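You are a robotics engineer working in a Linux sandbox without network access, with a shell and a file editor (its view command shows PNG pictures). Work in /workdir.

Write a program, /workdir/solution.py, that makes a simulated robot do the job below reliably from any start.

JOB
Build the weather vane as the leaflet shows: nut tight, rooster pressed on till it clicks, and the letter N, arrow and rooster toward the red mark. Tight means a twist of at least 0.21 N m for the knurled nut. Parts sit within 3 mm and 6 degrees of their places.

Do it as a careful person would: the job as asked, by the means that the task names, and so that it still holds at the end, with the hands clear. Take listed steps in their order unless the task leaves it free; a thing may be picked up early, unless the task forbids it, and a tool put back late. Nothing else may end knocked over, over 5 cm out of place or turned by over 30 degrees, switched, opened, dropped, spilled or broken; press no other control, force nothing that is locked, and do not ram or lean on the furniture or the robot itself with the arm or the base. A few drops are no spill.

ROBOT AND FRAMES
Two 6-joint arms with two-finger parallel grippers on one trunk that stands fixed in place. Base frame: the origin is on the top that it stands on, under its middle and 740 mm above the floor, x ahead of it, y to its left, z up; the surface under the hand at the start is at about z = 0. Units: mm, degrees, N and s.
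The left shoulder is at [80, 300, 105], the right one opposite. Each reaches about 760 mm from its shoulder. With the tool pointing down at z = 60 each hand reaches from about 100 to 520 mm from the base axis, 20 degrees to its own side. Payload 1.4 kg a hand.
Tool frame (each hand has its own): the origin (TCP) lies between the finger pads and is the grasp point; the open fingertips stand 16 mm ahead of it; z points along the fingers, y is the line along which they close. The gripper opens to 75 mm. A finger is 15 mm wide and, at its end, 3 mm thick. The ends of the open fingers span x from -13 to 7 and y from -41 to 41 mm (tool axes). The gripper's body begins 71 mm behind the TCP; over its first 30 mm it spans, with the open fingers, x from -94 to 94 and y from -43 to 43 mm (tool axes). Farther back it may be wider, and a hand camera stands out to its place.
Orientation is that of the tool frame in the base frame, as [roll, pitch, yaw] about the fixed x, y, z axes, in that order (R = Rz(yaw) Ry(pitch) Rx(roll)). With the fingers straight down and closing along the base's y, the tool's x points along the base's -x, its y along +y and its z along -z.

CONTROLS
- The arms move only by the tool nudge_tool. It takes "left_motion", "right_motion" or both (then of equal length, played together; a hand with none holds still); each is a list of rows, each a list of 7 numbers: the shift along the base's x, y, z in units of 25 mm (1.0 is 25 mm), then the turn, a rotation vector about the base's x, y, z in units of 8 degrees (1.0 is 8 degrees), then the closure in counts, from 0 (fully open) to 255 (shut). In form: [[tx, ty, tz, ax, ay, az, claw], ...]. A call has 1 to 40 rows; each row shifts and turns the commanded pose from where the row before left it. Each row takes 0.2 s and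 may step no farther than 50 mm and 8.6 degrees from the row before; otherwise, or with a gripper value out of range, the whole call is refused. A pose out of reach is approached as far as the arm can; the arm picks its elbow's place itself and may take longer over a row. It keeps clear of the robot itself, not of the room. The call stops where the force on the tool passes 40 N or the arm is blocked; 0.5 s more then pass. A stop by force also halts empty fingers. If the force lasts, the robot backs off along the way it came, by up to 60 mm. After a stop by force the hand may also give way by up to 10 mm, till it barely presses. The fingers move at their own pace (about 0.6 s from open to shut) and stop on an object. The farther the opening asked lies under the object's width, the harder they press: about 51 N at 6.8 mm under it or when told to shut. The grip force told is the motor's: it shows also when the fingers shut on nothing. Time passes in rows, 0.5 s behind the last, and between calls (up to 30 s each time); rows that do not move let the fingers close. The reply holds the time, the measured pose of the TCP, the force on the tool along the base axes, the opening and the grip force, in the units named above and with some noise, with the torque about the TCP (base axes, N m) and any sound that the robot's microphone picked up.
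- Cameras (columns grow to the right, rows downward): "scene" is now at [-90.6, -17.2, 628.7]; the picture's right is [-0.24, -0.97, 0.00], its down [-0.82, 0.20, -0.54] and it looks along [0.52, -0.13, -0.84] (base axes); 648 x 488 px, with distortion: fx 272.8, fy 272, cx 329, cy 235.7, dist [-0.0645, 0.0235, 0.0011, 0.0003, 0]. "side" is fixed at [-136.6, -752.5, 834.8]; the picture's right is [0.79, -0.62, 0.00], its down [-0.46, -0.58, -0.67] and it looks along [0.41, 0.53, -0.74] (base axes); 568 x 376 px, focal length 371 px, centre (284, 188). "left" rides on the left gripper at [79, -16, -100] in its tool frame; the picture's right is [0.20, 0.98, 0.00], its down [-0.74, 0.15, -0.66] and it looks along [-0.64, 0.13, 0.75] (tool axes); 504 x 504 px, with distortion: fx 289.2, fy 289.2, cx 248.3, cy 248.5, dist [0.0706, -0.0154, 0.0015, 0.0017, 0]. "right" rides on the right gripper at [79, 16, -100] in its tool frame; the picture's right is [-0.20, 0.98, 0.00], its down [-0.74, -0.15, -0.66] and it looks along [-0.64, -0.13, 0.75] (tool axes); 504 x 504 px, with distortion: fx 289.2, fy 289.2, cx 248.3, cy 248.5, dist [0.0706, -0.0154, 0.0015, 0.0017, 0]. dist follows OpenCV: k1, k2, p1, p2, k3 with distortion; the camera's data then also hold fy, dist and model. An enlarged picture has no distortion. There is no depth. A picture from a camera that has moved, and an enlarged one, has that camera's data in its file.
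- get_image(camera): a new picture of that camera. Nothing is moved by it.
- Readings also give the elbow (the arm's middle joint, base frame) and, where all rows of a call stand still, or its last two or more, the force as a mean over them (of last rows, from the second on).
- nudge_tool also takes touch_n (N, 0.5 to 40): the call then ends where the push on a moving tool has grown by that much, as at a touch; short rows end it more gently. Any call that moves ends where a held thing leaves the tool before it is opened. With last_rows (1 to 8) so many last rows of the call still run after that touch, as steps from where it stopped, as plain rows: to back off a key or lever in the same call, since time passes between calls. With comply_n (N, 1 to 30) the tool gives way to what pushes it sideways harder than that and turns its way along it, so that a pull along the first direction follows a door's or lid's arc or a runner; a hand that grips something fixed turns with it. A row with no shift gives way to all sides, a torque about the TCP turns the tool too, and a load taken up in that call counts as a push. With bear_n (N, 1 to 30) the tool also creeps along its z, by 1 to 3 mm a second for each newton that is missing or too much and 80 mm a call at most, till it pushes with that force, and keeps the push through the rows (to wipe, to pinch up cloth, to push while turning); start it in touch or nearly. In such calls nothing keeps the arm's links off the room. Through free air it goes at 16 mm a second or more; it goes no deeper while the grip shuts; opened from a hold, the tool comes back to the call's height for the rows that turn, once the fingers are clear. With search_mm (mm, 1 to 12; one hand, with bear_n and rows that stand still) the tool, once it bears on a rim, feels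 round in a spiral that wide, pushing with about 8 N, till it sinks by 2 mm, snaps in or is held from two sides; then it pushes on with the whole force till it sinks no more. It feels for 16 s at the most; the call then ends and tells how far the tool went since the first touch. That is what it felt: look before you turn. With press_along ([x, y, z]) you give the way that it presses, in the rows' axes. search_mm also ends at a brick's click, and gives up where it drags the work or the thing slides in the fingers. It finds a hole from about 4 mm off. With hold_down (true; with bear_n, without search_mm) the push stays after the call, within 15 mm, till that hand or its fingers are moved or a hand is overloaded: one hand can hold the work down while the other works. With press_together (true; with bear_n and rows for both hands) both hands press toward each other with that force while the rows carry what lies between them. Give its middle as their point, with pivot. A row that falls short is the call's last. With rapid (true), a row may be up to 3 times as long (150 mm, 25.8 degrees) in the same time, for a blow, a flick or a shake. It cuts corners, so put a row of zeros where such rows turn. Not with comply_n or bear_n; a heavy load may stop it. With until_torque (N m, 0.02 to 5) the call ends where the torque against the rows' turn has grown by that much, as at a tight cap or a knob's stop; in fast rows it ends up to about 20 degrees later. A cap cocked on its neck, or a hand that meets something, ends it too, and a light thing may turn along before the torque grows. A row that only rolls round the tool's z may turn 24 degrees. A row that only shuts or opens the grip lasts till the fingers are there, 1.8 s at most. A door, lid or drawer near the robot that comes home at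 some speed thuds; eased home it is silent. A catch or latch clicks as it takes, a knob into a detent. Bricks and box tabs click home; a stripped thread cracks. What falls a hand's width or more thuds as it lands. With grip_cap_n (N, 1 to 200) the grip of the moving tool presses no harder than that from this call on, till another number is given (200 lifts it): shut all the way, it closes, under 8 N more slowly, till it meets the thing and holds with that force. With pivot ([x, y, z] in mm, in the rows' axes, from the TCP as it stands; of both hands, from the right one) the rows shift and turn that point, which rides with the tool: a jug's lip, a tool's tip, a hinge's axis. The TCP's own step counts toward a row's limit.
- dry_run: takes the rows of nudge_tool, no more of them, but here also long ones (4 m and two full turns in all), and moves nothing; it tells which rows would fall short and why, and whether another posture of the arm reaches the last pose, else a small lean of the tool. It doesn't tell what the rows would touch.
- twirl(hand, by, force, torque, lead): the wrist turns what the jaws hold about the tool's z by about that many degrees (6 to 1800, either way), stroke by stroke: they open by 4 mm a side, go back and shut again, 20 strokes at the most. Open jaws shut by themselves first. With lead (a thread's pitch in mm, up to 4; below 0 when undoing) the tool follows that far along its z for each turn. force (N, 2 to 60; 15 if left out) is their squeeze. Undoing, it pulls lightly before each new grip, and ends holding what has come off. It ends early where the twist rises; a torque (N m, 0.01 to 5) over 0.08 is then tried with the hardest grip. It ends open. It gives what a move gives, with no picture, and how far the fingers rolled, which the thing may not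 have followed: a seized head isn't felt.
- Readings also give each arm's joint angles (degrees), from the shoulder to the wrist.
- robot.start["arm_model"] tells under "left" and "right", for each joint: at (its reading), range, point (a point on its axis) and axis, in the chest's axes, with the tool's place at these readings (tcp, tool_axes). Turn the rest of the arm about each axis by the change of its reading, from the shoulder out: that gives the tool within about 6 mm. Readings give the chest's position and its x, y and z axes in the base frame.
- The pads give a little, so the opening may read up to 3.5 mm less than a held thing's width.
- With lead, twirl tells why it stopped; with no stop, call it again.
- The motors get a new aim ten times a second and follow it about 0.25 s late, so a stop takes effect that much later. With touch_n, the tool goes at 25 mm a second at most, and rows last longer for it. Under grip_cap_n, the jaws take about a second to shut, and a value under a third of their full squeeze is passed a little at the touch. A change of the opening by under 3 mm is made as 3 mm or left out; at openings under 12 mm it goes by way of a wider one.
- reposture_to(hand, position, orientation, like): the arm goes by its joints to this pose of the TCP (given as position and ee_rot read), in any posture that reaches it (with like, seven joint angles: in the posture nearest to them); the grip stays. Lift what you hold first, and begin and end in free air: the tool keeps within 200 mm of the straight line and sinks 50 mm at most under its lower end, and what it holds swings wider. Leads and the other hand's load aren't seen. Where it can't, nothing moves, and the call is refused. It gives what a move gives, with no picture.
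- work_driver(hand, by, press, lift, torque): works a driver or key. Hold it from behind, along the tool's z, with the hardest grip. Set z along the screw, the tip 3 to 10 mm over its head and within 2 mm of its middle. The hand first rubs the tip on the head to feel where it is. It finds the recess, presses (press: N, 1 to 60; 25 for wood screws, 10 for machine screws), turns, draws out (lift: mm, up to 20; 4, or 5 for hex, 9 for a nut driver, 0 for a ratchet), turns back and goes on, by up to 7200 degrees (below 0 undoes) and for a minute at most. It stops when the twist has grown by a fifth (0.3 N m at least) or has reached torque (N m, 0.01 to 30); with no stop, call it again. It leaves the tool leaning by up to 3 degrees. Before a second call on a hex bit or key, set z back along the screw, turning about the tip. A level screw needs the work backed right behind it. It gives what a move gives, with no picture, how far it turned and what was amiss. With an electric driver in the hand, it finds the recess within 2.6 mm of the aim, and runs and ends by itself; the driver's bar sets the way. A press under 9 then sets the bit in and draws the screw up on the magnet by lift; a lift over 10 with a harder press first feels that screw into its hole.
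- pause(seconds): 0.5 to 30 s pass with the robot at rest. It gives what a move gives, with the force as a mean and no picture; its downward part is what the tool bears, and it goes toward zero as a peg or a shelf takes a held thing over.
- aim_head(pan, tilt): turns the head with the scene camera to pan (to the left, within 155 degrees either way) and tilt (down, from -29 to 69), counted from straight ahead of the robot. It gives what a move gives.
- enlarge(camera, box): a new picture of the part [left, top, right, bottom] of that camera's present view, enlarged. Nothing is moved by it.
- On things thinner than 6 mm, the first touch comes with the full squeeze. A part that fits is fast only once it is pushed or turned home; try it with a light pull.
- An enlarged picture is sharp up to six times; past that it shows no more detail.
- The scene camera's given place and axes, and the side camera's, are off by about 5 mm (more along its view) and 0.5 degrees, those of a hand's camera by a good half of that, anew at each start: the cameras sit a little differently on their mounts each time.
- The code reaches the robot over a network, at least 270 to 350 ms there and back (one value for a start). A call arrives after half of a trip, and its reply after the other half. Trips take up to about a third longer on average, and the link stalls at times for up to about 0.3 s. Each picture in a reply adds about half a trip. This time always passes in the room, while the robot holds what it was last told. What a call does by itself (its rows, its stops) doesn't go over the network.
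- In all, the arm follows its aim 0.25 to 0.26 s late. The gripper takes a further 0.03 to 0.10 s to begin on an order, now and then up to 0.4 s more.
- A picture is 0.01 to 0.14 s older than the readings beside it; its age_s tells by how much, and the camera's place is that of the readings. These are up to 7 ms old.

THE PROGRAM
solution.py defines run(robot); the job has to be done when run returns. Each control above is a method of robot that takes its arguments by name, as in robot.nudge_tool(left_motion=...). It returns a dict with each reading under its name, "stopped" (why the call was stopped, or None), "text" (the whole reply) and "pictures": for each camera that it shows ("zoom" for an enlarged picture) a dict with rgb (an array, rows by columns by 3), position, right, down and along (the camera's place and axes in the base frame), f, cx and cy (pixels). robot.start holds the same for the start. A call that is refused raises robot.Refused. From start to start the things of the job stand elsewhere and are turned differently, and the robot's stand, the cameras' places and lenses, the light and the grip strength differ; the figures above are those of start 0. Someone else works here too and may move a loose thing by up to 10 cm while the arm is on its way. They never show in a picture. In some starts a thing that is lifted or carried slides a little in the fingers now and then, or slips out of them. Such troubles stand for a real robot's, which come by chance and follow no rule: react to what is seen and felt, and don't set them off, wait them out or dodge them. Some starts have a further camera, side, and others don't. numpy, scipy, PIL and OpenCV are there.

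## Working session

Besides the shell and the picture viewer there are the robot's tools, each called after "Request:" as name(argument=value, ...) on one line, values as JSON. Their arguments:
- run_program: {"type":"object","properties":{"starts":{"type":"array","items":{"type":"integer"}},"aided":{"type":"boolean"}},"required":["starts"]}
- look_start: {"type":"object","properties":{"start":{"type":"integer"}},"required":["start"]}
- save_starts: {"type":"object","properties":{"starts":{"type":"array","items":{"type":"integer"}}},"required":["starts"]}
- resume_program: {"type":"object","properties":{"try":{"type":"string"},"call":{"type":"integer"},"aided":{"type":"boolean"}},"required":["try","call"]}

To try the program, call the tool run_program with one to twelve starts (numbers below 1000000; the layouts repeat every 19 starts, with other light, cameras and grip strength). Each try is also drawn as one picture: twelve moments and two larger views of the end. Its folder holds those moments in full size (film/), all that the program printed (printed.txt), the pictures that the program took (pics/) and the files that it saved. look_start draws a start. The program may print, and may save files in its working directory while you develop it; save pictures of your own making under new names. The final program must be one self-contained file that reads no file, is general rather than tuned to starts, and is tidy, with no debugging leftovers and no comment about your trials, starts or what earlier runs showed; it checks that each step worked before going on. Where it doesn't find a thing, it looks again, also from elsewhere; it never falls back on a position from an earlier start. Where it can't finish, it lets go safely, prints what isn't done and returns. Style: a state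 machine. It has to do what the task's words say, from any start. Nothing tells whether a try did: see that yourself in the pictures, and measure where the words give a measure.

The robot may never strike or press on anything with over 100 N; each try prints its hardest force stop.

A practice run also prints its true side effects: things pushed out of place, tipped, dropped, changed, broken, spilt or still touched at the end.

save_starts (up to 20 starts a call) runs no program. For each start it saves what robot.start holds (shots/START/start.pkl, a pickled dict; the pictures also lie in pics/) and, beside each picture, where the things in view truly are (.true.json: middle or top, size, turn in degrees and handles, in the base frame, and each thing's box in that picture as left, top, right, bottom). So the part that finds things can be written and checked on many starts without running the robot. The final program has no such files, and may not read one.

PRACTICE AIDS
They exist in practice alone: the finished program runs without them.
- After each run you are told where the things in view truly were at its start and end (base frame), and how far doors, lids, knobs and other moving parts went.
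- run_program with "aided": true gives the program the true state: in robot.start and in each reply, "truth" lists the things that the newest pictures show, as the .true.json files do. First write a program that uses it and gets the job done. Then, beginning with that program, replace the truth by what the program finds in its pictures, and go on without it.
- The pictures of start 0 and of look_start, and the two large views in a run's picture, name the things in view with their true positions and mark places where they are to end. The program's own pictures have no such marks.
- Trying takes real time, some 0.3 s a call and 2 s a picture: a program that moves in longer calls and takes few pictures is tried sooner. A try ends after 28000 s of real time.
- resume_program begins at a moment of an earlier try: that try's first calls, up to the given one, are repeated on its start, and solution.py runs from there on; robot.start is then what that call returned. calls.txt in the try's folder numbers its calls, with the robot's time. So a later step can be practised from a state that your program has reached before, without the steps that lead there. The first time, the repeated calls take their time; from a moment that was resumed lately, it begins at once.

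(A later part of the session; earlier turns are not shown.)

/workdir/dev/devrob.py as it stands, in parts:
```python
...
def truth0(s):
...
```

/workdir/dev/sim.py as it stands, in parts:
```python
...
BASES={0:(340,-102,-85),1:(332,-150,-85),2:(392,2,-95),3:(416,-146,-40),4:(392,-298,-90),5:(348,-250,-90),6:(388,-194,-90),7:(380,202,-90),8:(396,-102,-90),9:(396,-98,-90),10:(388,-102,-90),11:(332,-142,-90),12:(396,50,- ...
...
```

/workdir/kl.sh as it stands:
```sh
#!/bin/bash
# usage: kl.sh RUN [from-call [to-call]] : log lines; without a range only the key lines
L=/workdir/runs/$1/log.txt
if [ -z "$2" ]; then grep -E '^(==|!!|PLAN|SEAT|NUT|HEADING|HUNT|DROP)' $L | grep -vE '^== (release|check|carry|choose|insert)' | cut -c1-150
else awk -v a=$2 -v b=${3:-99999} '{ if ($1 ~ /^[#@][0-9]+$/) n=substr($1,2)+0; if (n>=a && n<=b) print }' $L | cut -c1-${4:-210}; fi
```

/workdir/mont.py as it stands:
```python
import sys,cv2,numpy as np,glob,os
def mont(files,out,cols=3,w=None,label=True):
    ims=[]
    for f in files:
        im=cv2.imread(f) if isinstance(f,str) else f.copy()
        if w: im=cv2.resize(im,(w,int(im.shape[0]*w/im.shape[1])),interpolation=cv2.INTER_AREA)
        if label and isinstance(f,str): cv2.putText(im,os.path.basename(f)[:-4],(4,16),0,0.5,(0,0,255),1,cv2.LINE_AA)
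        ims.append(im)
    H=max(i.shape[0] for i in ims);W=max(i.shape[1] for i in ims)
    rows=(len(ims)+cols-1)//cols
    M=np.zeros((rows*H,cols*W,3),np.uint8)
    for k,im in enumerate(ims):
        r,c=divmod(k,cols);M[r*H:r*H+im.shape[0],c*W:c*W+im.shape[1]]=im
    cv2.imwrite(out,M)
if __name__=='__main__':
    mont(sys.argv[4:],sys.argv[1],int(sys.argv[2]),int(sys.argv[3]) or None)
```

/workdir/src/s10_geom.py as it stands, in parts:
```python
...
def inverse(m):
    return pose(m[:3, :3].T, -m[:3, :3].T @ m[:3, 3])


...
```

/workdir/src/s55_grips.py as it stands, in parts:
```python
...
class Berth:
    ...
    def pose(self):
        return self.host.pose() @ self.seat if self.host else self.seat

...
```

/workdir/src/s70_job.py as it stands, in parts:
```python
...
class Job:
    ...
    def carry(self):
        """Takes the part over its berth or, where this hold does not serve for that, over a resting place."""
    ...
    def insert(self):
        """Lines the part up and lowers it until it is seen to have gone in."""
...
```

```bash
cd /workdir; ./kl.sh 028_start41 60 100 260 | cut -c1-420; ls runs/028_start41 runs/028_start26
```

```text
 @60 base found 0.73 n291 off[-0. -0.1 0.3 -0. 0. 0.1] sd[0.2 0.7 1.4 0.2 0.2 0.2] cpu0.0
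 @60 mast found 0.82 n274 off[-0. -1.9 1.3 0.1 -0. 0.1] sd[0.4 0.5 1.6 0.3 0.4 0.2] cpu0.0
 @60 mast found 0.82 n275 off[-0. -2. 1.9 0.3 -0.1 0.1] sd[2.5 2.5 1.7 1.6 1.6 4. ] cpu0.1
 @61 mast found 0.87 n241 off[ 0.1 -0.2 0.9 -0.1 -0.2 -0.4] sd[0.5 0.6 0.9 0.3 0.6 0.5] cpu0.0
OFF mast [-1.44 0.66 35.69 0.11 -0.03 -0.54] grip [ 1.29 -0.2 1.59 0.27 -0.33 0.06]
#62 t126.9 r n10 d[ 1.5 1.5 -36.5 -0.1 -0. 0.3] c255 {'touch_n': 15} -> p[414.8, -145.3, 130.7] F[-2.3, -1.0, 2.6] M[-0.1, 0.18, -0.06] gap10.6/51 
 @63 base found 0.72 n503 off[-0. -0.2 0.3 0. 0. 0. ] sd[0.2 0.7 1.3 0.2 0.2 0.2] cpu0.0
 @63 mast found 0.83 n168 off[ 0.5 -0.7 1.8 0.2 -0. -0.2] sd[0.6 0.7 1.5 0.3 0.5 0.2] cpu0.0
 @64 base found 0.75 n183 off[-1.6 0.9 -0.4 -0.5 0.2 -0. ] sd[1.1 0.7 0.8 0.3 0.3 0.3] cpu0.1
 @64 mast found 0.87 n199 off[-0.1 -0.3 0.4 0.1 -0.1 -0.2] sd[0.2 0.4 0.6 0.2 0.4 0.2] cpu0.0
OFF mast [-0.07 0.06 0.41 -0.02 0.48 -0.4 ] grip [ 1.31 -0.19 1.45 0.28 -0.44 -0. ]
== release mast call 64 t127 real94
#65 t129.4 r n2 d[ 0.2 -0.6 2.6 -0.3 0.1 -0.3] c255 -> p[415.1, -146.0, 132.8] F[0.1, 1.3, -3.7] M[-0.01, -0.04, 0.01] gap10.6/50 
#66 t130.7 r n1 d[0. 0. 0. 0. 0. 0.] c175 -> p[417.0, -144.7, 135.2] F[-1.41, -0.11, -1.24] M[-0.02, 0.09, -0.06] gap23.5/0 
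#67 t132.7 r n6 d[-22.8 -22.6 14.9 -0.2 -0. -0. ] c175 -> p[396.1, -167.1, 154.1] F[1.5, 1.4, -1.1] M[0.0, -0.04, -0.03] gap23.5/0 
== check mast call 67 t133 real97
 @68 base found 0.76 n452 off[-0.1 -0.2 0.9 -0.1 -0.1 0. ] sd[0.1 0.6 1.2 0.2 0.2 0.2] cpu0.0
 @68 mast found 0.65 n461 off[ 0.1 0.2 -1.4 0. 1.1 -0.5] sd[0.5 0.8 1.3 1.3 2.5 1.2] cpu0.1
 @68 mast found 0.65 n461 off[ 0.1 0.2 -1.7 0.3 1.2 -0.4] sd[1.3 4. 1.7 3.3 5.5 3.3] cpu0.1
SEAT mast [-0.25 0.09 -0.2 -0.32 0.23 1.07]
== choose mast call 68 t133 real98
== choose sleeve call 68 t133 real98
== pick sleeve call 68 t133 real98
#69 t158.0 l n40 d[-220.9 558.5 138.7 -44.7 15.4 127.3] c0 -> p[133.8, 523.6, 279.5] F[-0.7, 0.4, 1.7] M[0.02, 0.05, -0.01] gap75.0/0 
PLAN sleeve right tilt 42 w 28 cost 3.9 turn 60 skew 0 -> mast final [ 414. -157. 60.]
#70 t159.6 r n3 d[-13.8 -13.7 8.6 -0.2 0. -0. ] c175 -> p[381.8, -180.8, 162.9] F[-0.8, 0.8, -1.9] M[0.03, -0.06, -0.08] gap23.5/0 
#71 t162.6 r n11 d[-249.9 2. -1.9 -14.4 26.2 -24.7] c78 -> p[130.7, -178.2, 160.6] F[-1.0, -0.5, 0.6] M[-0.01, 0.03, -0.05] gap51.5/0 
 @72 sleeve found 0.98 n238 off[ 1.2 -0.1 -1.8 -0.1 -0.3 -0.5] sd[4.1 2.3 4.1 0.8 3.8 0.7] cpu0.1
#73 t166.4 r n13 d[ 56.4 16.3 -115.3 -0.6 -1.6 -0.4] c78 -> p[181.4, -163.2, 52.0] F[-1.1, -0.4, 6.6] M[-0.21, 0.79, 0.09] gap51.5/0 right hand out of reach, approached as far as the arm can: row 12 (row 12: the arm would meet the robot's body; short by 4.0 mm
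 @74 sleeve found 0.99 n236 off[-2.1 -0.5 -1.2 0.2 0.8 -0.3] sd[1.8 1.5 2. 0.6 3.8 0.6] cpu0.1
#75 t168.1 r n5 d[ 21.3 3.3 -24.7 -0.1 -0.2 0.4] c78 -> p[181.4, -163.3, 51.9] F[-0.4, 1.2, 7.4] M[-0.18, 0.84, 0.12] gap51.5/0 right hand out of reach, approached as far as the arm can: row 1 (row 1: the arm would meet the robot's body; short by 3.0 mm and 0.
#76 t169.1 r n5 d[ 21.3 3.3 -23.4 -0.1 -0.2 0.3] c78 -> p[181.4, -163.3, 51.9] F[0.0, -1.6, 5.9] M[-0.22, 0.85, 0.09] gap51.5/0 right hand out of reach, approached as far as the arm can: row 1 (row 1: the arm would meet the robot's body; short by 3.0 mm and 0.
!! TROUBLE pick sleeve call 76 Trouble('something is in the way of the right hand')
== recover sleeve call 76 t169 real130
#77 t171.2 r n6 d[-21.3 -3.3 23.4 0.1 0.2 -0.3] c78 -> p[161.3, -166.3, 74.0] F[1.4, -0.7, -0.7] M[0.01, 0.03, 0.06] gap51.5/0 
#78 t172.2 l n1 d[ 0.2 -0.1 -1. -0.5 -0.3 -0.5] c0 -> p[134.0, 523.6, 279.2] F[0.6, -0.2, 0.3] M[-0.03, -0.05, -0.06] gap75.0/0 
== choose sleeve call 78 t172 real131
== pick sleeve call 78 t172 real131
PLAN sleeve right tilt 42 w 28 cost 4.9 turn 60 skew 0 -> mast final [ 414. -157. 60.]
#79 t190.4 r n7 d[-34.1 -8.2 83.2 0.1 0.9 0. ] c78 -> p[127.7, -174.3, 157.0] F[0.3, -0.2, -1.2] M[-0.03, 0.05, 0.0] gap51.5/0 
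#80 t191.5 r n1 d[ 1.8 -4.3 4.1 -0.1 0.3 1. ] c78 -> p[130.2, -178.4, 161.6] F[-0.6, 0.0, -0.7] M[0.05, -0.02, 0.0] gap51.5/0 
 @81 sleeve found 0.99 n238 off[ 1.4 0.2 0.1 -0. -0. -0.1] sd[1.7 1.6 2. 0.6 3.2 0.5] cpu0.1
#82 t195.3 r n13 d[ 56.3 15.2 -116.3 -0.5 -0.9 0.7] c78 -> p[180.2, -166.6, 51.7] F[-0.2, 0.3, -0.2] M[0.03, 0.01, 0.01] gap51.5/0 right hand out of reach, approached as far as the arm can: row 12 (row 12: the arm would meet the robot's body; short by 6.0 mm a
 @83 sleeve found 0.98 n237 off[-0.3 0.1 -0.5 0. 0.2 0. ] sd[1.5 1.4 1.7 0.6 3.2 0.6] cpu0.1
#84 t197.1 r n5 d[ 22.3 7. -23.8 0.2 -0.9 -0. ] c78 -> p[180.3, -166.6, 51.8] F[-1.4, -0.8, -0.3] M[0.0, 0.01, -0.01] gap51.5/0 right hand out of reach, approached as far as the arm can: row 2 (row 2: the arm would meet the robot's body; short by 7.0 mm and 0.
#85 t198.2 r n5 d[ 22.3 7.3 -22.7 0.2 -0.8 -0.1] c78 -> p[180.3, -166.5, 51.8] F[-1.4, -1.0, -0.8] M[0.01, 0.0, 0.0] gap51.5/0 right hand out of reach, approached as far as the arm can: row 1 (row 1: the arm would meet the robot's body; short by 4.0 mm and 0.0
!! TROUBLE pick sleeve call 85 Trouble('something is in the way of the right hand')
== recover sleeve call 85 t198 real158
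#86 t200.4 r n7 d[-22.3 -7.2 22.7 -0.2 0.8 0.1] c78 -> p[158.6, -173.5, 73.0] F[-0.3, 0.2, -0.7] M[0.03, -0.02, 0.0] gap51.5/0 
#87 t201.5 l n1 d[0.1 0.1 0.1 0. 0. 0. ] c0 -> p[134.2, 524.1, 278.5] F[-0.1, 0.0, -0.2] M[0.03, -0.01, 0.0] gap75.0/0 
== choose sleeve call 87 t202 real160
== pick sleeve call 87 t202 real160
PLAN sleeve right tilt 26 w 28 cost 5.5 turn 60 skew 0 -> mast final [ 414. -157. 60.]
#88 t221.3 r n9 d[ 0.5 -1.3 125.7 -0. -0. -0. ] c78 -> p[159.6, -174.5, 198.9] F[-0.4, -0.3, -0.9] M[0.03, -0.02, 0.0] gap51.5/0 
#89 t223.2 r n5 d[ 15.4 7. -107.1 -4.4 13.8 0.1] c78 -> p[174.1, -167.0, 92.8] F[-0.9, -0.2, 1.6] M[-0.01, -0.01, -0.03] gap51.5/0 
 @90 sleeve found 0.98 n237 off[-0.1 -0.3 -0. 0. 0. 0.1] sd[1.1 1.1 1.5 0.4 3. 1.3] cpu0.1
#91 t226.0 r n7 d[ 21.6 4.7 -43.4 0. -0.3 0.2] c78 -> p[195.7, -163.6, 48.5] F[-0.8, -0.3, 0.3] M[-0.03, 0.01, -0.01] gap51.5/0 
 @92 sleeve found 0.98 n237 off[-0.2 -0.1 0.1 0. 0.1 -0. ] sd[0.8 0.8 1.2 0.4 3. 1.3] cpu0.0
#93 t228.5 r n5 d[ 10.5 3.4 -21.6 0. -0.2 0. ] c78 -> p[205.8, -160.2, 27.5] F[-0.5, 0.4, 0.3] M[-0.05, -0.01, -0.02] gap51.5/0 
#94 t230.2 r n1 d[0. 0. 0. 0. 0. 0.] c255 {'grip_cap_n': 200} -> p[206.0, -160.5, 27.5] F[-0.16, 0.85, 0.79] M[-0.01, 0.03, -0.01] gap26.3/52 
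#95 t232.4 r n7 d[ 0.4 -0.2 16.3 0.4 -0.2 0.1] c255 -> p[206.3, -159.7, 42.7] F[0.5, 0.4, -1.0] M[0.02, -0.02, 0.0] gap26.3/51 
== carry sleeve call 95 t232 real194
 @96 sleeve found 0.97 n170 off[-0.4 -0.8 0. -0.1 -0.1 -0.2] sd[0.8 0.7 1.1 1.5 0.8 0.8] cpu0.0
LOAD True [-0.38 -0.78 -0.71 0.03 -0.02 0.13]
PLAN sleeve right tilt 26 w 28 cost 5.4 turn 60 skew None -> mast final [ 414. -157. 60.]
#97 t235.1 r n6 d[-27.8 -7.7 56.6 0.2 0.2 0. ] c255 -> p[178.6, -167.5, 99.5] F[0.6, -0.6, -0.5] M[0.0, 0.03, 0.04] gap26.3/51 
#98 t236.9 r n16 d[237. 24. 172. -1.5 -0.6 0.2] c255 -> p[241.8, -145.7, 182.1] F[-1.1, -1.0, -2.6] M[-0.01, -0.06, -0.02] gap0.0/39 heard: thud | stopped in row 5 (right hand): the held thing left the tool; the commanded pose is now the measured one
!! TROUBLE carry sleeve call 98 Trouble('the sleeve slipped out of the fingers')
== recover sleeve call 98 t237 real199
#99 t237.9 r n1 d[0. 0. 0. 0. 0. 0.] c255 -> p[242.3, -145.6, 182.2] F[-0.58, -0.12, -1.1] M[0.0, -0.01, 0.03] gap0.0/39 
#100 t239.0 l n1 d[ 0.4 0.2 -0.9 -0.1 0. -0.1] c0 -> p[134.3, 523.8, 277.7] F[-0.8, -0.3, -2.9] M[0.03, 0.0, 0.01] gap75.0/0 
== choose sleeve call 100 t239 real200
== find sleeve call 100 t239 real200
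runs/028_start26:
calls.txt
ck_0034_recover_mast.pkl
ck_0061_recover_mast.pkl
ck_0088_recover_mast.pkl
ck_0115_recover_mast.pkl
ck_0142_recover_mast.pkl
ck_0169_recover_mast.pkl
ck_0196_recover_mast.pkl
ck_0223_recover_mast.pkl
ck_0250_recover_mast.pkl
ck_0277_recover_mast.pkl
ck_0304_finish_mast.pkl
ck_0304_recover_mast.pkl
film
film.png
log.txt
m
ov
pics
printed.txt
solution.py

runs/028_start41:
calls.txt
ck_0040_choose_mast.pkl
ck_0054_insert_mast.pkl
ck_0068_choose_mast.pkl
ck_0068_choose_sleeve.pkl
ck_0076_recover_sleeve.pkl
ck_0078_choose_sleeve.pkl
ck_0085_recover_sleeve.pkl
ck_0087_choose_sleeve.pkl
ck_0098_recover_sleeve.pkl
ck_0100_choose_sleeve.pkl
ck_0116_choose_sleeve.pkl
ck_0123_recover_sleeve.pkl
ck_0126_choose_sleeve.pkl
ck_0126_finish_sleeve.pkl
film
film.png
log.txt
m
ov
pics
printed.txt
solution.py
```

```bash
cd /workdir; grep -n "robot's body" runs/028_start41/log.txt | head -3 | cut -c200-600; cat dev/sim.py | head -60; ls shots/7 shots/7/pics; python3 - <<'E'
import sys;sys.path.insert(0,'/workdir/dev')
import pickle,json,glob
for s in range(19):
    st=pickle.load(open(f'shots/{s}/start.pkl','rb'))
    print(s,st['left_position'],st['left_ee_rot'],st['right_position'],st['right_ee_rot'],st['head pan, tilt'],list(st['pictures']))
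E
```

```text
 12 (row 12: the arm would meet the robot's body; short by 4.0 mm and 0.0 degrees)
ow 1: the arm would meet the robot's body; short by 3.0 mm and 0.0 degrees)
ow 1: the arm would meet the robot's body; short by 3.0 mm and 0.0 degrees)
"""Offline stand-in: a rig with true things and parked arms."""
from devrob import *
import time
PART=PARTS
BASES={0:(340,-102,-85),1:(332,-150,-85),2:(392,2,-95),3:(416,-146,-40),4:(392,-298,-90),5:(348,-250,-90),6:(388,-194,-90),7:(380,202,-90),8:(396,-102,-90),9:(396,-98,-90),10:(388,-102,-90),11:(332,-142,-90),12:(396,50,-90),13:(384,-90,-90),14:(396,-10,-90),15:(396,2,-90),16:(384,2,-90),17:(380,-102,-90),18:(388,-190,-90)}
def true_pose(n,t):
    F=pose(rz(t['yaw']),[*t['centre'][:2],t['foot_top_z'][0]])
    return F@{'mast':shift(z=32),'rooster':shift(8.5,0,12),'arrow':shift(-6.7),'can':shift(x=70),'leaflet':shift(y=-90),**{k:shift(z=13) for k in 'SNWE'}}.get(n,np.eye(4))
def add(rig,n,F,parent=None,spread=ON_TABLE):
    t=rig.things[n];t.put(parent,F,spread,0 if parent is None else PART[n].entry);return t
def from_truth(rig,s):
    T=truth0(s)
    for n,t in T.items():
        if n not in SLOTS: add(rig,n,true_pose(n,t))
    for n in SLOTS: add(rig,n,SLOTS[n],rig.things['holder'],(.5,.5,.4,1.2,1.2,1.5))
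    b=BASES[s%19];add(rig,'base',pose(rz(b[2]),(b[0],b[1],0)))
class R0: pass
def offline(s):
    r=R0();r.start=pickle.load(open(f'/workdir/shots/{s}/start.pkl','rb'));rig=Rig(r);from_truth(rig,s)
    for h,a in rig.arms.items(): a.set_read(forward(h,[-SIDE[h]*45,-25,92,70,0,0]))
    return rig
def goal_berth(rig,p):
    turns={t:abs(wrap(t))/200 for t in ANY_TURN} if p.name in('arrow','rooster') else dict.fromkeys(p.same,0)
    return Berth(rig.things[p.host],p.seat,p.entry,turns,True)
if __name__=='__main__':
    import sys
    for s in map(int,sys.argv[1:]) if sys.argv[1:] else range(19):
        rig=offline(s);o=[];t0=time.time()
        for p in PARTS.values():
            th=rig.things[p.name];t=p.name[:3]+':'
            for n in range(3):
                try: pl=plan_leg(rig,p,goal_berth(rig,p),[rig.things['arrow']]*(p.name=='rooster'))
                except Trouble: t+='NONE';break
                t+='%s%d/%.1f%s'%(pl.arm.hand[0].upper()+('e' if p.host=='cross' and pl.hold.width>9 else ''),pl.hold.tilt,pl.cost-pl.berth.shortfall(pl.hold)/25,'@%d'%pl.turn if p.name in('arrow','rooster') and pl.turn else '')
                th.put(pl.berth.host,pl.berth.seat@spin(pl.turn),ON_TABLE,pl.berth.entry)
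                if pl.berth.final: break
                t+='>'
            o.append(t);th.put(rig.things[p.host],p.seat,ON_TABLE)
        print(s,' '.join(o),'%.1fs'%(time.time()-t0),flush=True)
shots/7:
pics
start.pkl

shots/7/pics:
000_left.json
000_left.png
000_left.true.json
000_right.json
000_right.png
000_right.true.json
000_scene.json
000_scene.png
000_scene.true.json
000_side.json
000_side.png
000_side.true.json
0 [398.5, 297.9, 134.0] [-179.8, 0.0, -179.8] [396.9, -298.1, 130.9] [179.9, -0.2, 179.9] [-13.9, 57.3] ['scene', 'right', 'left', 'side']
1 [397.4, 297.6, 131.5] [-179.8, -0.1, -179.9] [398.2, -298.2, 130.7] [179.9, 0.1, 179.8] [-12.8, 60.9] ['scene', 'right', 'left', 'side']
2 [397.8, 298.7, 132.1] [179.9, -0.1, 179.9] [399.4, -298.0, 130.5] [179.8, 0.3, 179.8] [-7.7, 47.4] ['scene', 'right', 'left', 'side']
3 [298.2, 242.6, 148.5] [-180.0, -0.4, 179.8] [399.4, -297.5, 130.6] [179.8, 0.3, 179.9] [-18.5, 53.9] ['scene', 'right', 'left', 'side']
4 [399.8, 297.5, 107.8] [-179.8, 0.4, -179.9] [398.1, -297.8, 130.8] [179.8, 0.0, 179.9] [-37.3, 52.8] ['scene', 'right', 'left', 'side']
5 [398.0, 298.0, 131.1] [-179.9, 0.0, -179.9] [399.5, -297.6, 130.7] [179.7, 0.3, -180.0] [-24.4, 52.7] ['scene', 'right', 'left', 'side']
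6 [396.8, 297.8, 132.1] [-179.9, -0.3, -179.9] [398.0, -297.9, 130.9] [179.8, 0.0, -180.0] [-24.4, 63.3] ['scene', 'right', 'left', 'side']
7 [158.2, 539.5, 131.9] [179.6, -0.3, -179.8] [398.7, -297.9, 130.9] [179.9, 0.1, 180.0] [20.4, 51.0] ['scene', 'right', 'left', 'side']
8 [397.8, 297.8, 134.3] [-179.8, 0.0, -179.9] [398.8, -297.7, 130.9] [179.8, 0.1, 179.9] [-9.3, 52.5] ['scene', 'right', 'left', 'side']
9 [397.4, 297.7, 131.8] [-179.8, -0.2, -179.9] [399.3, -297.7, 130.3] [179.8, 0.2, 179.9] [-14.1, 48.5] ['scene', 'right', 'left', 'side']
10 [398.4, 297.8, 128.5] [-179.8, 0.1, -179.8] [398.0, -298.3, 130.8] [179.9, 0.1, 179.8] [-15.1, 55.5] ['scene', 'right', 'left', 'side']
11 [398.4, 299.6, 126.7] [179.5, 0.1, -179.8] [400.2, -297.9, 130.2] [179.8, 0.4, 179.8] [-18.8, 57.8] ['scene', 'right', 'left', 'side']
12 [398.7, 298.3, 130.2] [-179.8, 0.1, -179.7] [397.5, -298.0, 129.9] [179.8, -0.5, 179.9] [-0.9, 55.7] ['scene', 'right', 'left', 'side']
13 [399.2, 297.9, 118.3] [-179.9, 0.3, -179.9] [397.5, -298.1, 130.9] [179.8, -0.2, 179.9] [-5.8, 53.7] ['scene', 'right', 'left', 'side']
14 [399.3, 299.0, 120.3] [179.9, 0.3, 179.9] [398.3, -298.2, 131.1] [179.8, 0.2, 179.8] [-1.4, 56.3] ['scene', 'right', 'left', 'side']
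15 [378.8, 407.4, 131.8] [-179.8, 0.1, -179.8] [398.5, -298.2, 130.8] [179.9, 0.1, 179.9] [8.6, 53.9] ['scene', 'right', 'left', 'side']
16 [399.7, 297.5, 118.0] [-179.8, 0.4, -179.9] [398.6, -298.2, 130.7] [179.9, 0.1, 179.6] [-3.7, 56.9] ['scene', 'right', 'left', 'side']
17 [397.6, 297.8, 131.7] [-179.8, -0.1, -179.9] [399.7, -297.9, 130.5] [179.9, 0.4, 179.6] [-13.1, 57.6] ['scene', 'right', 'left', 'side']
18 [398.8, 297.6, 131.4] [-179.8, 0.2, -179.9] [398.1, -297.8, 130.6] [179.9, 0.0, 179.9] [-24.7, 52.8] ['scene', 'right', 'left', 'side']
```

```bash
cd /workdir; python3 mont.py v/a.png 5 400 $(for s in $(seq 0 18); do ls shots/$s/pics/*scene.png; done); python3 -c "
from PIL import Image;print(Image.open('/workdir/v/a.png').size)"
```

```text
(2000, 1204)
```

View /workdir/v/a.png

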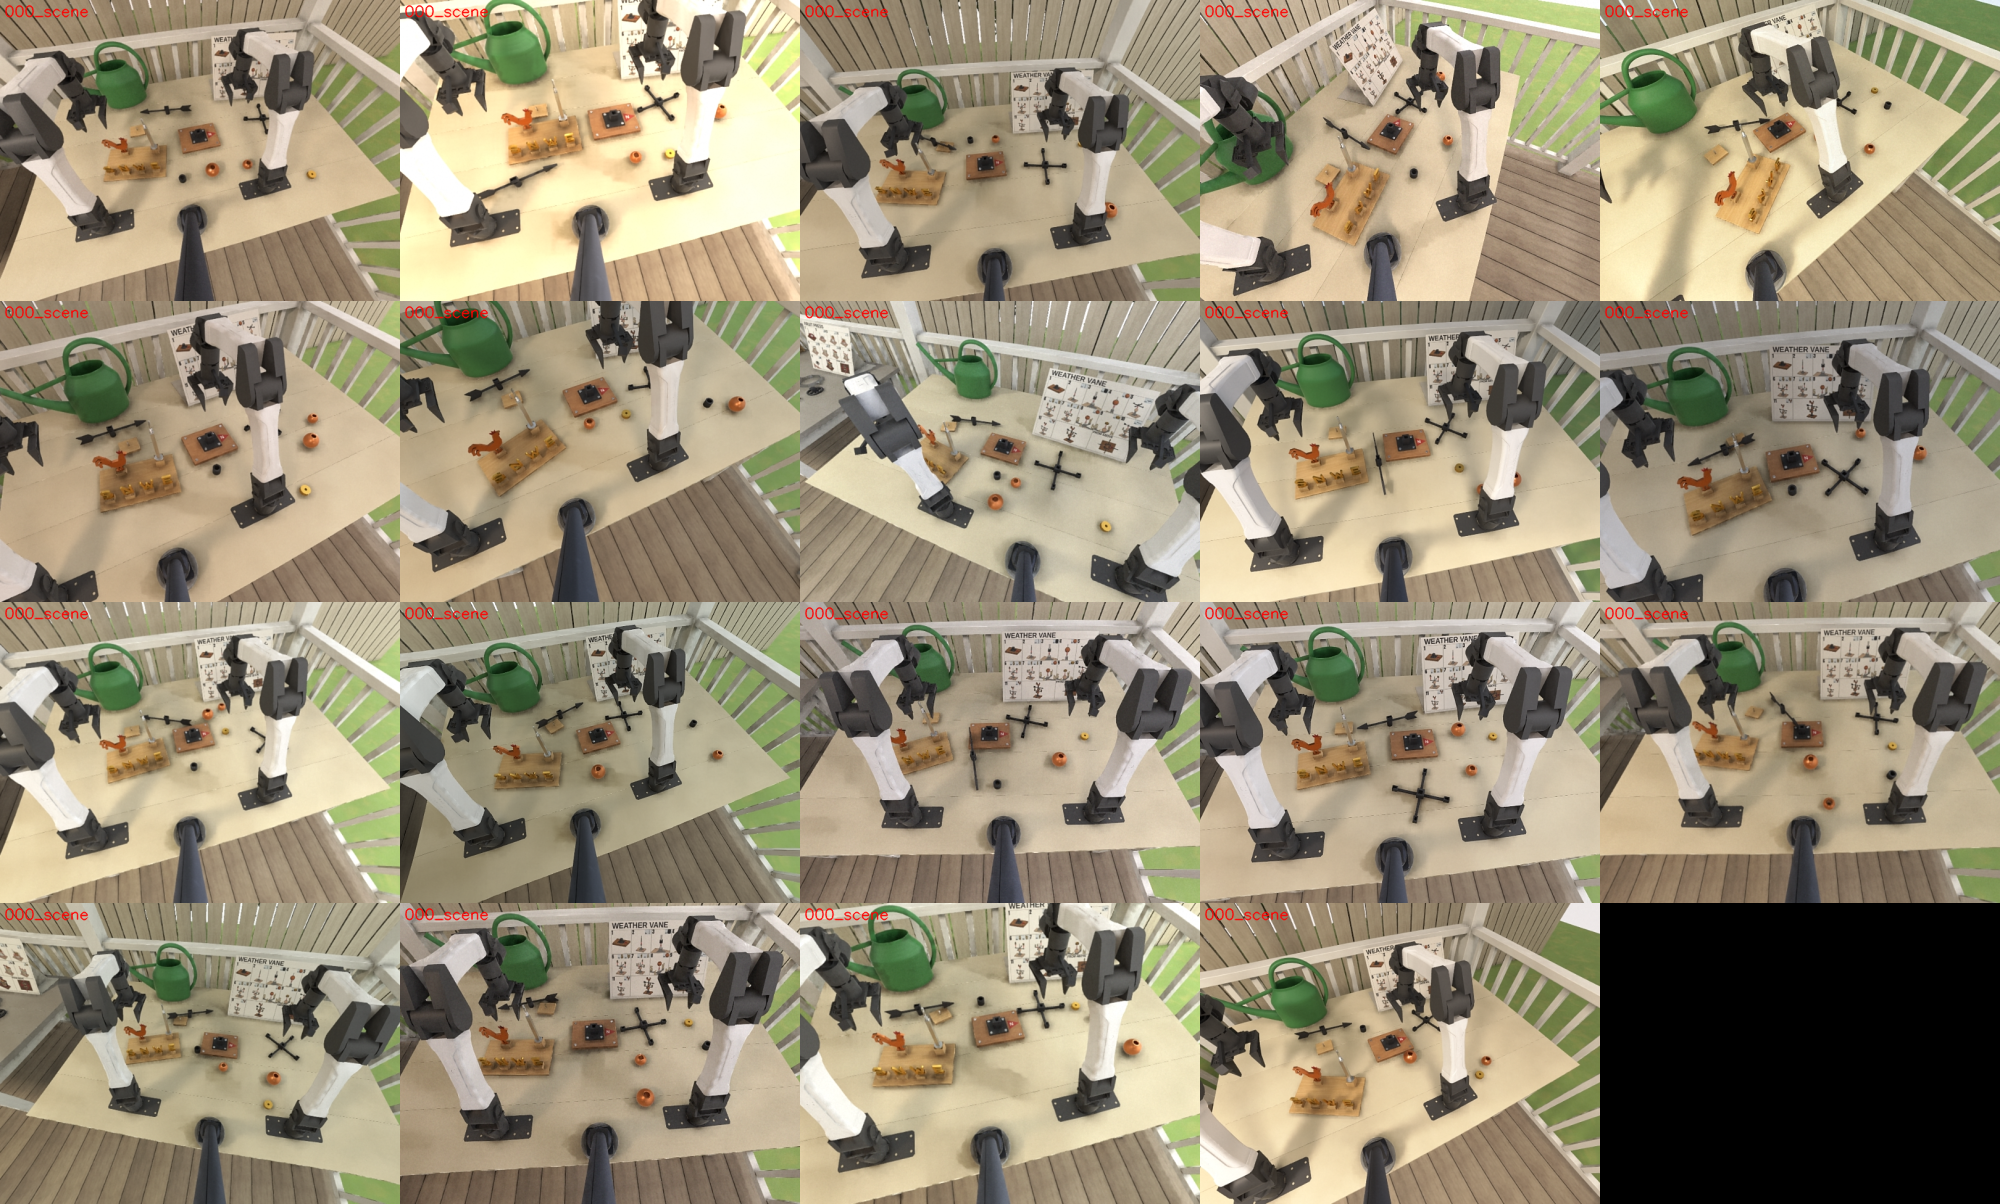

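```bash
cd /workdir; cat > /tmp/r.py <<'E'
import sys;sys.path.insert(0,'/workdir/dev')
from sim import *
for s in range(19):
    T=truth0(s);b=BASES[s];B=pose(rz(b[2]+90),(b[0],b[1],0));I=inverse(B)
    o='%2d robot%s yaw%d'%(s,carry(I,[0,0,0])[:2].round(),-(b[2]+90))
    for n in ('leaflet','can'):
        if n in T: o+=' %s%s %d'%(n,carry(I,T[n]['centre'])[:2].round(),T[n]['yaw']-b[2])
    P=np.array([carry(I,t['centre'])[:2] for n,t in T.items() if n not in('leaflet','can')])
    print(o,'things',P.min(0).round(),P.max(0).round())
E
python3 /tmp/r.py; python3 mont.py v/a.png 2 900 shots/7/pics/000_scene.png shots/7/pics/000_side.png shots/3/pics/000_scene.png shots/3/pics/000_side.png
```

```text
 0 robot[-330.  131.] yaw-5 leaflet[ 260. -377.] -11 can[384. 370.] 0 things [-322. -371.] [204. 384.]
 1 robot[-318.  178.] yaw-5 leaflet[ 274. -328.] -8 can[391. 367.] 0 things [-180. -389.] [141. 357.]
 2 robot[-390.  -36.] yaw5 leaflet[ 306. -345.] 3 can[312. 427.] 10 things [-238. -476.] [152. 392.]
 3 robot[-156.  413.] yaw-50 leaflet[ 247. -330.] 2 can[383. 365.] 0 things [-343. -431.] [160. 390.]
 4 robot[-392.  298.] yaw0 leaflet[ 326. -293.] 4 can[348. 398.] 5 things [-285. -509.] [116. 274.]
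 5 robot[-348.  250.] yaw0 leaflet[ 320. -211.] 4 can[342. 400.] 5 things [-305. -430.] [187. 369.]
 6 robot[-388.  194.] yaw0 leaflet[ 241. -336.] -10 can[352. 394.] 5 things [-261. -478.] [196. 360.]
 7 robot[-380. -202.] yaw0 leaflet[ 226. -312.] -3 things [-240. -437.] [110. 354.]
 8 robot[-396.  102.] yaw0 leaflet[ 302. -350.] 0 can[344. 402.] 5 things [-242. -411.] [104. 372.]
 9 robot[-396.   98.] yaw0 leaflet[ 274. -195.] -14 can[344. 398.] 5 things [-157. -462.] [147. 305.]
10 robot[-388.  102.] yaw0 leaflet[ 330. -314.] 2 can[352. 402.] 5 things [-149. -327.] [152. 342.]
11 robot[-332.  142.] yaw0 leaflet[ 331. -282.] 1 can[358. 392.] 5 things [-246. -470.] [186. 403.]
12 robot[-396.  -50.] yaw0 leaflet[ 302. -270.] 0 can[344. 400.] 5 things [-229. -500.] [104. 353.]
13 robot[-384.   90.] yaw0 leaflet[ 285. -284.] 5 can[356. 390.] 5 things [-201. -375.] [122. 369.]
14 robot[-396.   10.] yaw0 leaflet[ 309. -289.] 2 can[344. 410.] 5 things [-303. -353.] [127. 418.]
15 robot[-396.   -2.] yaw0 leaflet[ 303. -237.] -1 can[344. 398.] 5 things [-263. -300.] [171. 380.]
16 robot[-384.   -2.] yaw0 leaflet[ 295. -290.] 0 can[356. 398.] 5 things [-264. -417.] [183. 373.]
17 robot[-380.  102.] yaw0 leaflet[ 317. -318.] -5 can[360. 402.] 5 things [-181. -424.] [153. 390.]
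18 robot[-388.  190.] yaw0 leaflet[ 319. -251.] -2 can[352. 390.] 5 things [-290. -335.] [200. 387.]
```

View /workdir/v/a.png

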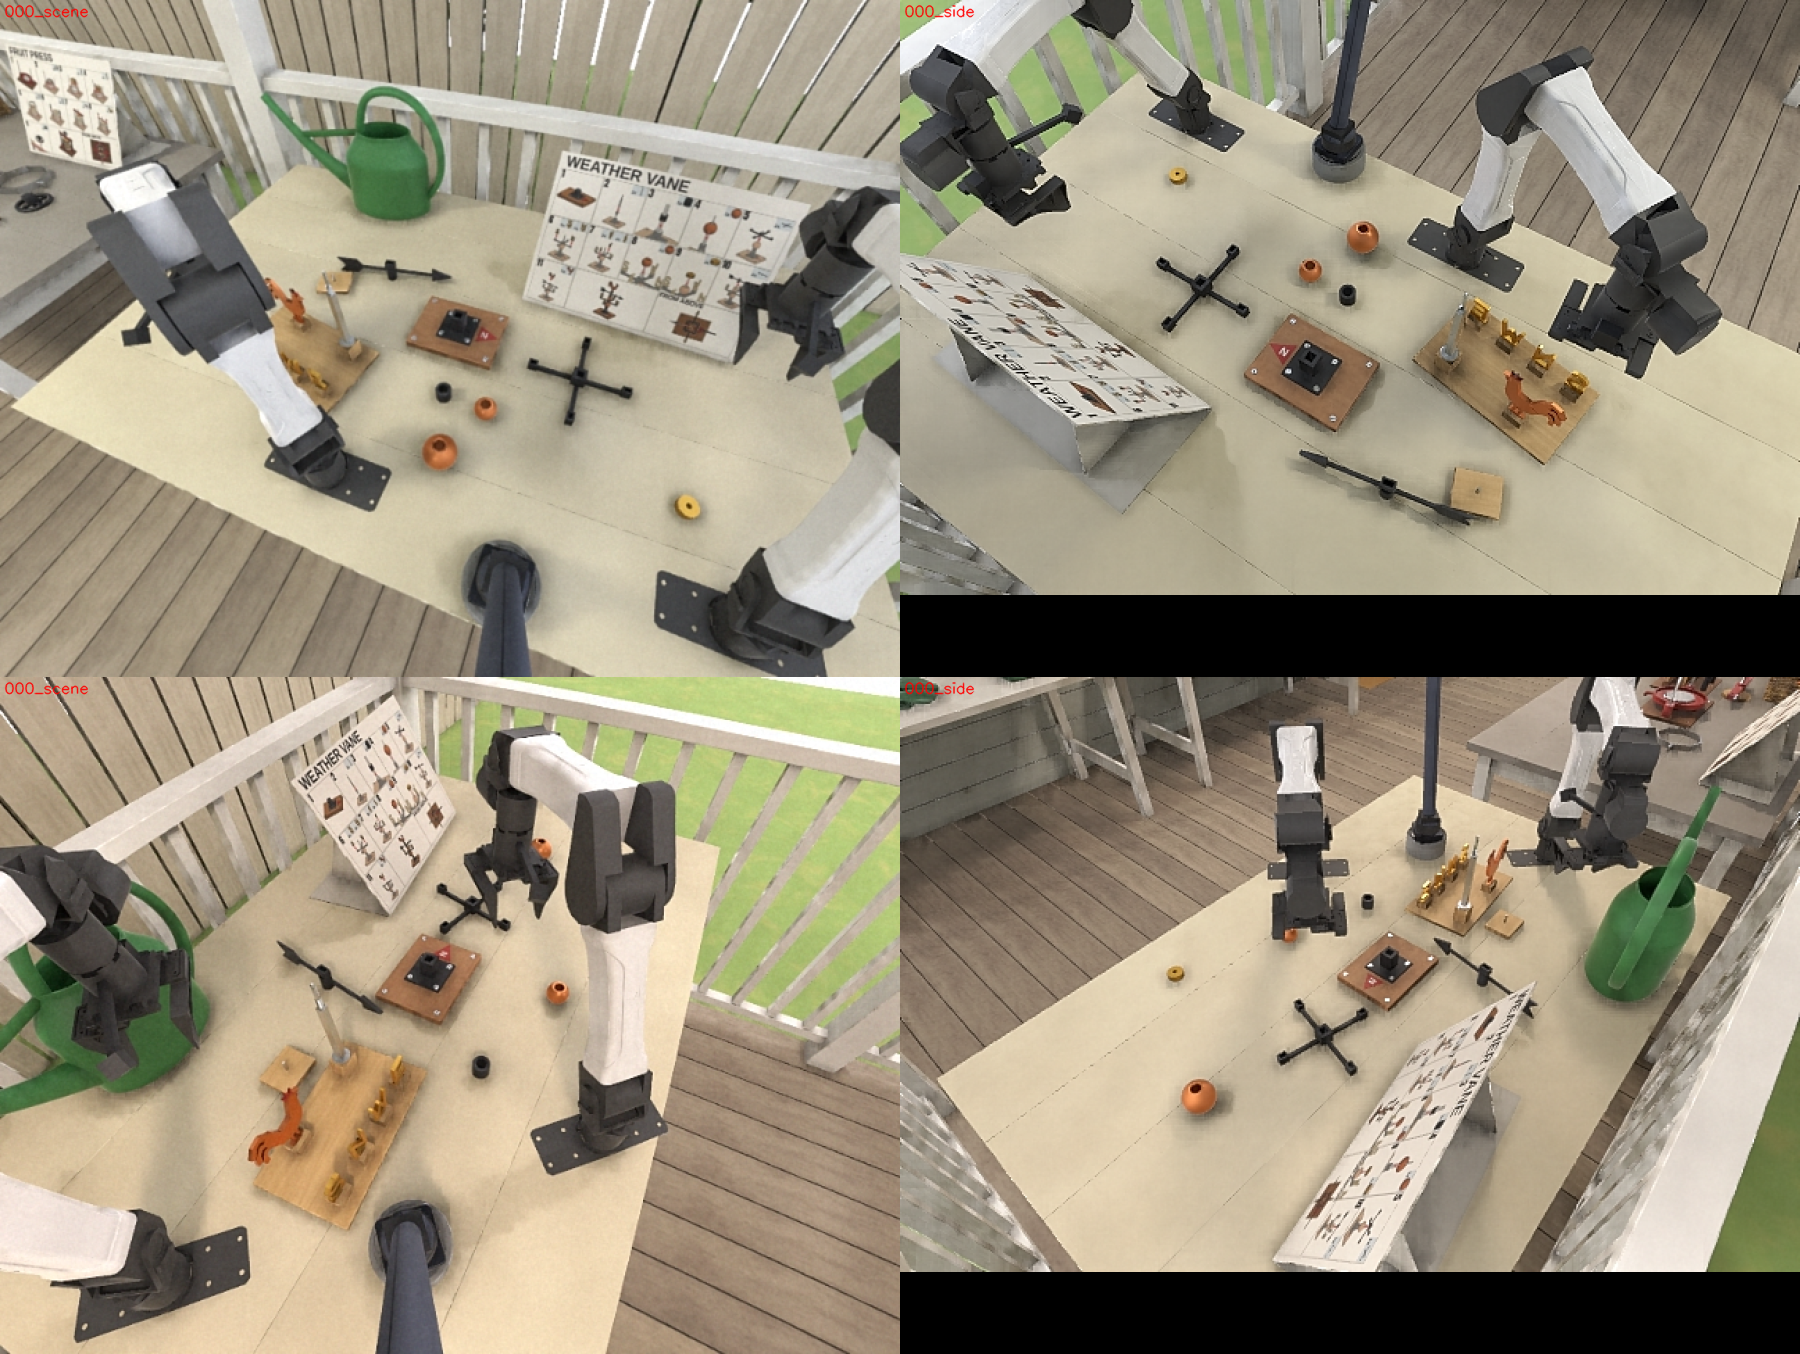

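```bash
cd /workdir; sed -n 1,45p runs/028_start26/log.txt | cut -c1-200; head -12 runs/028_start26/printed.txt | cut -c1-200; ls runs/028_start26/pics | head -40 | tr '\n' ' '
```

```text
== wake mast call 0 t0 real0
#1 t3.1 r n12 d[-20. 0. 139.1 -0.1 -34.9 -0. ] c0 -> p[377.8, -298.3, 269.4] F[3.0, -0.7, 2.9] M[-0.03, 0.05, 0.0] gap75.0/0 
#2 t5.1 l n12 d[-20. -0. 137.9 -0.4 -35.3 -0.2] c0 -> p[151.1, 538.9, 195.3] F[0.5, 0.0, -1.3] M[0.01, 0.04, 0.04] gap75.0/0 left hand out of reach, approached as far as the arm can: row 6 (row 6: joi
== survey mast call 2 t5 real2
#3 t7.8 r n9 d[-132.2 -157.4 20.4 -2.7 -7.6 -40. ] c0 -> p[245.5, -455.2, 290.4] F[-0.4, 0.6, -1.8] M[-0.01, -0.02, -0.01] gap75.0/0 
#4 t10.7 l n10 d[ 94.4 -83.4 94.1 13.3 -30.3 37. ] c0 -> p[245.7, 455.7, 288.1] F[-0.3, 0.4, 0.6] M[0.04, 0.03, 0.01] gap75.0/0 
 @7 base found 0.60 n500 off[-1.2 0.3 1.9 0.6 0.4 -0.6] sd[11.6 11. 10.8 0.5 2.2 3.4] cpu0.1
 @8 cross found 0.84 n500 off[-3.9 5.6 -2. -0.1 0.2 0.4] sd[9.6 8.1 6.5 0.3 2.1 3.4] cpu0.1
 @9 arrow found 0.88 n715 off[-10. -2.1 3.3 -0.4 1.2 1.8] sd[9.3 8.2 6.3 3.2 3.4 3.8] cpu0.1
 @10 large ball found 0.85 n312 off[ 1.9 -1.2 -2. -0.5 3.6 5.4] sd[8.8 7.5 5.7 0.3 2.1 3.4] cpu0.1
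 @11 small ball found 0.78 n259 off[-2.6 0.4 -0.2 -0.1 0.9 1.4] sd[8.7 7.4 5.6 0.3 2.1 3.4] cpu0.1
 @12 sleeve found 0.93 n238 off[ 0.9 -0.8 0.8 -0.1 0.1 -0. ] sd[8.6 7.3 5.5 0.3 2.1 3.4] cpu0.0
 @13 nut found 0.91 n195 off[-4.5 3.4 -5.6 0.1 -0.9 -1.5] sd[8.5 7.5 5.8 0.3 2.1 3.4] cpu0.0
#18 t28.3 r n10 d[244.7 39.8 19.4 -0.8 -1.5 25.2] c0 -> p[490.3, -415.7, 310.7] F[3.0, -1.5, 3.7] M[0.01, 0.02, 0.0] gap75.0/0 
#19 t31.2 l n10 d[244.8 -40.2 21.7 1.1 -1.8 -24.8] c0 -> p[490.8, 417.3, 309.3] F[-3.3, -1.4, -4.4] M[0.01, -0.06, 0.01] gap75.0/0 
#26 t43.1 r n15 d[-409.2 -125.5 -20.8 1.3 1.1 -70.3] c0 -> p[82.1, -541.6, 289.5] F[0.4, -0.9, 0.9] M[0.0, 0.01, -0.05] gap75.0/0 
#27 t47.0 l n15 d[-409.8 123.9 -19.9 -1.6 1.5 69.6] c0 -> p[80.9, 538.6, 290.3] F[1.1, -0.3, 1.7] M[0.0, -0.01, 0.03] gap75.0/0 
#34 t57.3 r n7 d[ 44.7 -67.1 -91.1 28.1 3.4 5. ] c0 -> p[100.6, -581.7, 237.6] F[-0.5, 2.9, 3.5] M[-0.03, 0.27, -0.08] gap74.9/0 stops so far: 1, the hardest at 65 N | stopped in row 6 (right hand): t
!! TROUBLE survey mast call 34 Trouble('the right arm stopped in row 6 (right hand): the force on the tool passed its limit at 65 N (the readings are from after the stop); the commanded pose is now th
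== recover mast call 34 t57 real38
#35 t58.4 r n1 d[0. 0. 0. 0. 0. 0.] c0 -> p[100.8, -581.7, 238.0] F[0.12, 3.63, 1.74] M[-0.06, 0.18, -0.08] gap75.0/0 stops so far: 1, the hardest at 65 N
#36 t59.6 l n2 d[-0.2 -2.7 0.6 0. 0.1 0. ] c0 -> p[80.9, 536.9, 291.6] F[0.7, -0.1, -1.7] M[0.03, 0.0, -0.02] gap75.0/0 stops so far: 1, the hardest at 65 N
== survey mast call 36 t60 real39
#37 t62.5 r n10 d[144.7 126.1 51.5 -17.6 -13.1 43. ] c0 -> p[250.3, -459.4, 288.6] F[-0.1, -1.1, 0.7] M[0.01, -0.02, -0.03] gap75.0/0 stops so far: 1, the hardest at 65 N
#38 t65.2 l n9 d[164.6 -81.3 -2.2 -0.2 -0. -45. ] c0 -> p[245.1, 452.7, 288.5] F[0.4, 0.6, 0.5] M[-0.02, -0.02, -0.03] gap75.0/0 stops so far: 1, the hardest at 65 N
#45 t76.5 r n10 d[240.2 43.9 21.4 -1.3 -0.7 24.4] c0 -> p[489.9, -417.1, 310.8] F[-2.1, 0.6, -1.9] M[0.0, 0.01, 0.02] gap75.0/0 stops so far: 1, the hardest at 65 N
#46 t79.4 l n10 d[245.5 -37.2 21.7 1.1 -1.9 -25. ] c0 -> p[490.1, 416.4, 311.8] F[0.6, -0.1, 0.7] M[0.0, 0.03, 0.0] gap75.0/0 stops so far: 1, the hardest at 65 N
#53 t91.4 r n15 d[-408.9 -124.1 -21.4 1.6 1.6 -70.2] c0 -> p[80.1, -540.9, 290.9] F[1.0, -1.2, 2.1] M[0.04, 0.01, 0.0] gap75.0/0 stops so far: 1, the hardest at 65 N
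#54 t95.3 l n15 d[-409. 124.9 -22.2 -1.5 1.1 70. ] c0 -> p[82.0, 542.7, 286.5] F[-0.2, 1.4, 0.3] M[-0.01, 0.01, 0.05] gap75.0/0 stops so far: 1, the hardest at 65 N
#61 t105.4 r n7 d[ 46.7 -67.8 -92.5 27.8 3.4 5.3] c0 -> p[105.7, -583.8, 242.4] F[-0.2, 1.6, -0.4] M[-0.01, 0.03, 0.0] gap75.0/0 stops so far: 2, the hardest at 65 N | stopped in row 5 (right hand): t
!! TROUBLE survey mast call 61 Trouble('the right arm stopped in row 5 (right hand): the force on the tool passed its limit at 40 N (the readings are from after the stop); the commanded pose is now th
== recover mast call 61 t105 real66
#62 t106.4 r n1 d[0. 0. 0. 0. 0. 0.] c0 -> p[106.1, -583.8, 242.5] F[0.03, 1.37, -0.58] M[-0.02, 0.03, -0.04] gap75.0/0 stops so far: 2, the hardest at 65 N
#63 t107.7 l n2 d[ 0.8 1.4 -3.2 0.1 0.2 0.1] c0 -> p[82.0, 543.7, 282.9] F[0.4, 1.2, 1.6] M[-0.04, -0.02, 0.02] gap75.0/0 stops so far: 2, the hardest at 65 N
== survey mast call 63 t108 real67
#64 t110.3 r n9 d[139.5 128.1 46.9 -14.1 -7.4 41.7] c0 -> p[246.4, -455.5, 289.3] F[0.1, -0.4, 2.3] M[0.01, 0.04, 0.02] gap75.0/0 stops so far: 2, the hardest at 65 N
#65 t113.0 l n9 d[163.5 -88.1 6.7 -0. -0.2 -45.1] c0 -> p[246.6, 456.2, 290.8] F[0.2, 0.8, 0.6] M[0.02, 0.0, -0.03] gap75.0/0 stops so far: 2, the hardest at 65 N
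#72 t124.4 r n10 d[244.1 40.1 20.8 -1. -1.8 24.9] c0 -> p[489.2, -416.2, 309.3] F[-2.5, 0.6, -2.2] M[-0.01, -0.01, 0.03] gap75.0/0 stops so far: 2, the hardest at 65 N
#73 t127.3 l n10 d[243.4 -40.4 19.3 0.6 -1.6 -24.9] c0 -> p[489.8, 414.6, 309.8] F[-0.5, 0.5, 1.2] M[0.0, 0.0, 0.01] gap75.0/0 stops so far: 2, the hardest at 65 N
#80 t139.3 r n15 d[-408.2 -125. -19.9 1.4 1. -70.2] c0 -> p[81.2, -541.1, 289.7] F[0.1, -0.8, 0.9] M[0.0, -0.01, 0.0] gap75.0/0 stops so far: 2, the hardest at 65 N
#81 t143.1 l n15 d[-408.9 126.7 -19.9 -1.3 1.1 70. ] c0 -> p[79.9, 542.2, 290.1] F[-0.9, 0.4, 1.9] M[0.01, -0.01, -0.03] gap75.0/0 stops so far: 2, the hardest at 65 N
#88 t153.0 r n7 d[ 45.6 -67.6 -91.3 28.1 3.6 5.4] c0 -> p[105.7, -586.9, 243.2] F[0.5, -0.8, 2.8] M[0.06, 0.08, -0.04] gap75.0/0 stops so far: 3, the hardest at 65 N | stopped in row 5 (right hand): t
!! TROUBLE survey mast call 88 Trouble('the right arm stopped in row 5 (right hand): the force on the tool passed its limit at 40 N (the readings are from after the stop); the commanded pose is now th
== recover mast call 88 t153 real93
#89 t154.0 r n1 d[0. 0. 0. 0. 0. 0.] c0 -> p[105.7, -586.9, 243.2] F[0.46, -0.74, 3.02] M[0.04, 0.09, 0.01] gap75.0/0 stops so far: 3, the hardest at 65 N
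survey: the right arm stopped in row 6 (right hand): the force on the tool passed its limit at 65 N (the readings are from after the stop); the commanded pose is now the measured one
survey: the right arm stopped in row 5 (right hand): the force on the tool passed its limit at 40 N (the readings are from after the stop); the commanded pose is now the measured one
survey: the right arm stopped in row 5 (right hand): the force on the tool passed its limit at 40 N (the readings are from after the stop); the commanded pose is now the measured one
survey: the right arm stopped in row 6 (right hand): the force on the tool passed its limit at 45 N (the readings are from after the stop); the commanded pose is now the measured one
survey: the right arm stopped in row 6 (right hand): the force on the tool passed its limit at 65 N (the readings are from after the stop); the commanded pose is now the measured one
survey: the right arm stopped in row 5 (right hand): the force on the tool passed its limit at 40 N (the readings are from after the stop); the commanded pose is now the measured one
survey: the right arm stopped in row 6 (right hand): the force on the tool passed its limit at 55 N (the readings are from after the stop); the commanded pose is now the measured one
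survey: the right arm stopped in row 6 (right hand): the force on the tool passed its limit at 59 N (the readings are from after the stop); the commanded pose is now the measured one
survey: the right arm stopped in row 5 (right hand): the force on the tool passed its limit at 40 N (the readings are from after the stop); the commanded pose is now the measured one
survey: the right arm stopped in row 5 (right hand): the force on the tool passed its limit at 40 N (the readings are from after the stop); the commanded pose is now the measured one
survey: the right arm stopped in row 6 (right hand): the force on the tool passed its limit at 65 N (the readings are from after the stop); the commanded pose is now the measured one
Not done: mast, sleeve, large ball, cross, S, N, W, E, small ball, nut, arrow, rooster
000_left.json 000_left.png 000_right.json 000_right.png 000_scene.json 000_scene.png 000_side.json 000_side.png 008_scene.json 008_scene.png 009_zoom.json 009_zoom.png 010_zoom.json 010_zoom.png 011_zoom.json 011_zoom.png 012_zoom.json 012_zoom.png 013_zoom.json 013_zoom.png 015_zoom.json 015_zoom.png 016_zoom.json 016_zoom.png 018_scene.json 018_scene.png 020_scene.json 020_scene.png 025_scene.json 025_scene.png 027_scene.json 027_scene.png 029_scene.json 029_scene.png 034_scene.json 034_scene.png 036_scene.json 036_scene.png 038_scene.json 038_scene.png 
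```

```bash
cd /workdir; P=runs/028_start26/pics; python3 mont.py v/a.png 3 640 $P/008_scene.png $P/020_scene.png $P/029_scene.png $P/038_scene.png $P/000_left.png $P/000_scene.png
```

```text
(no output)
```

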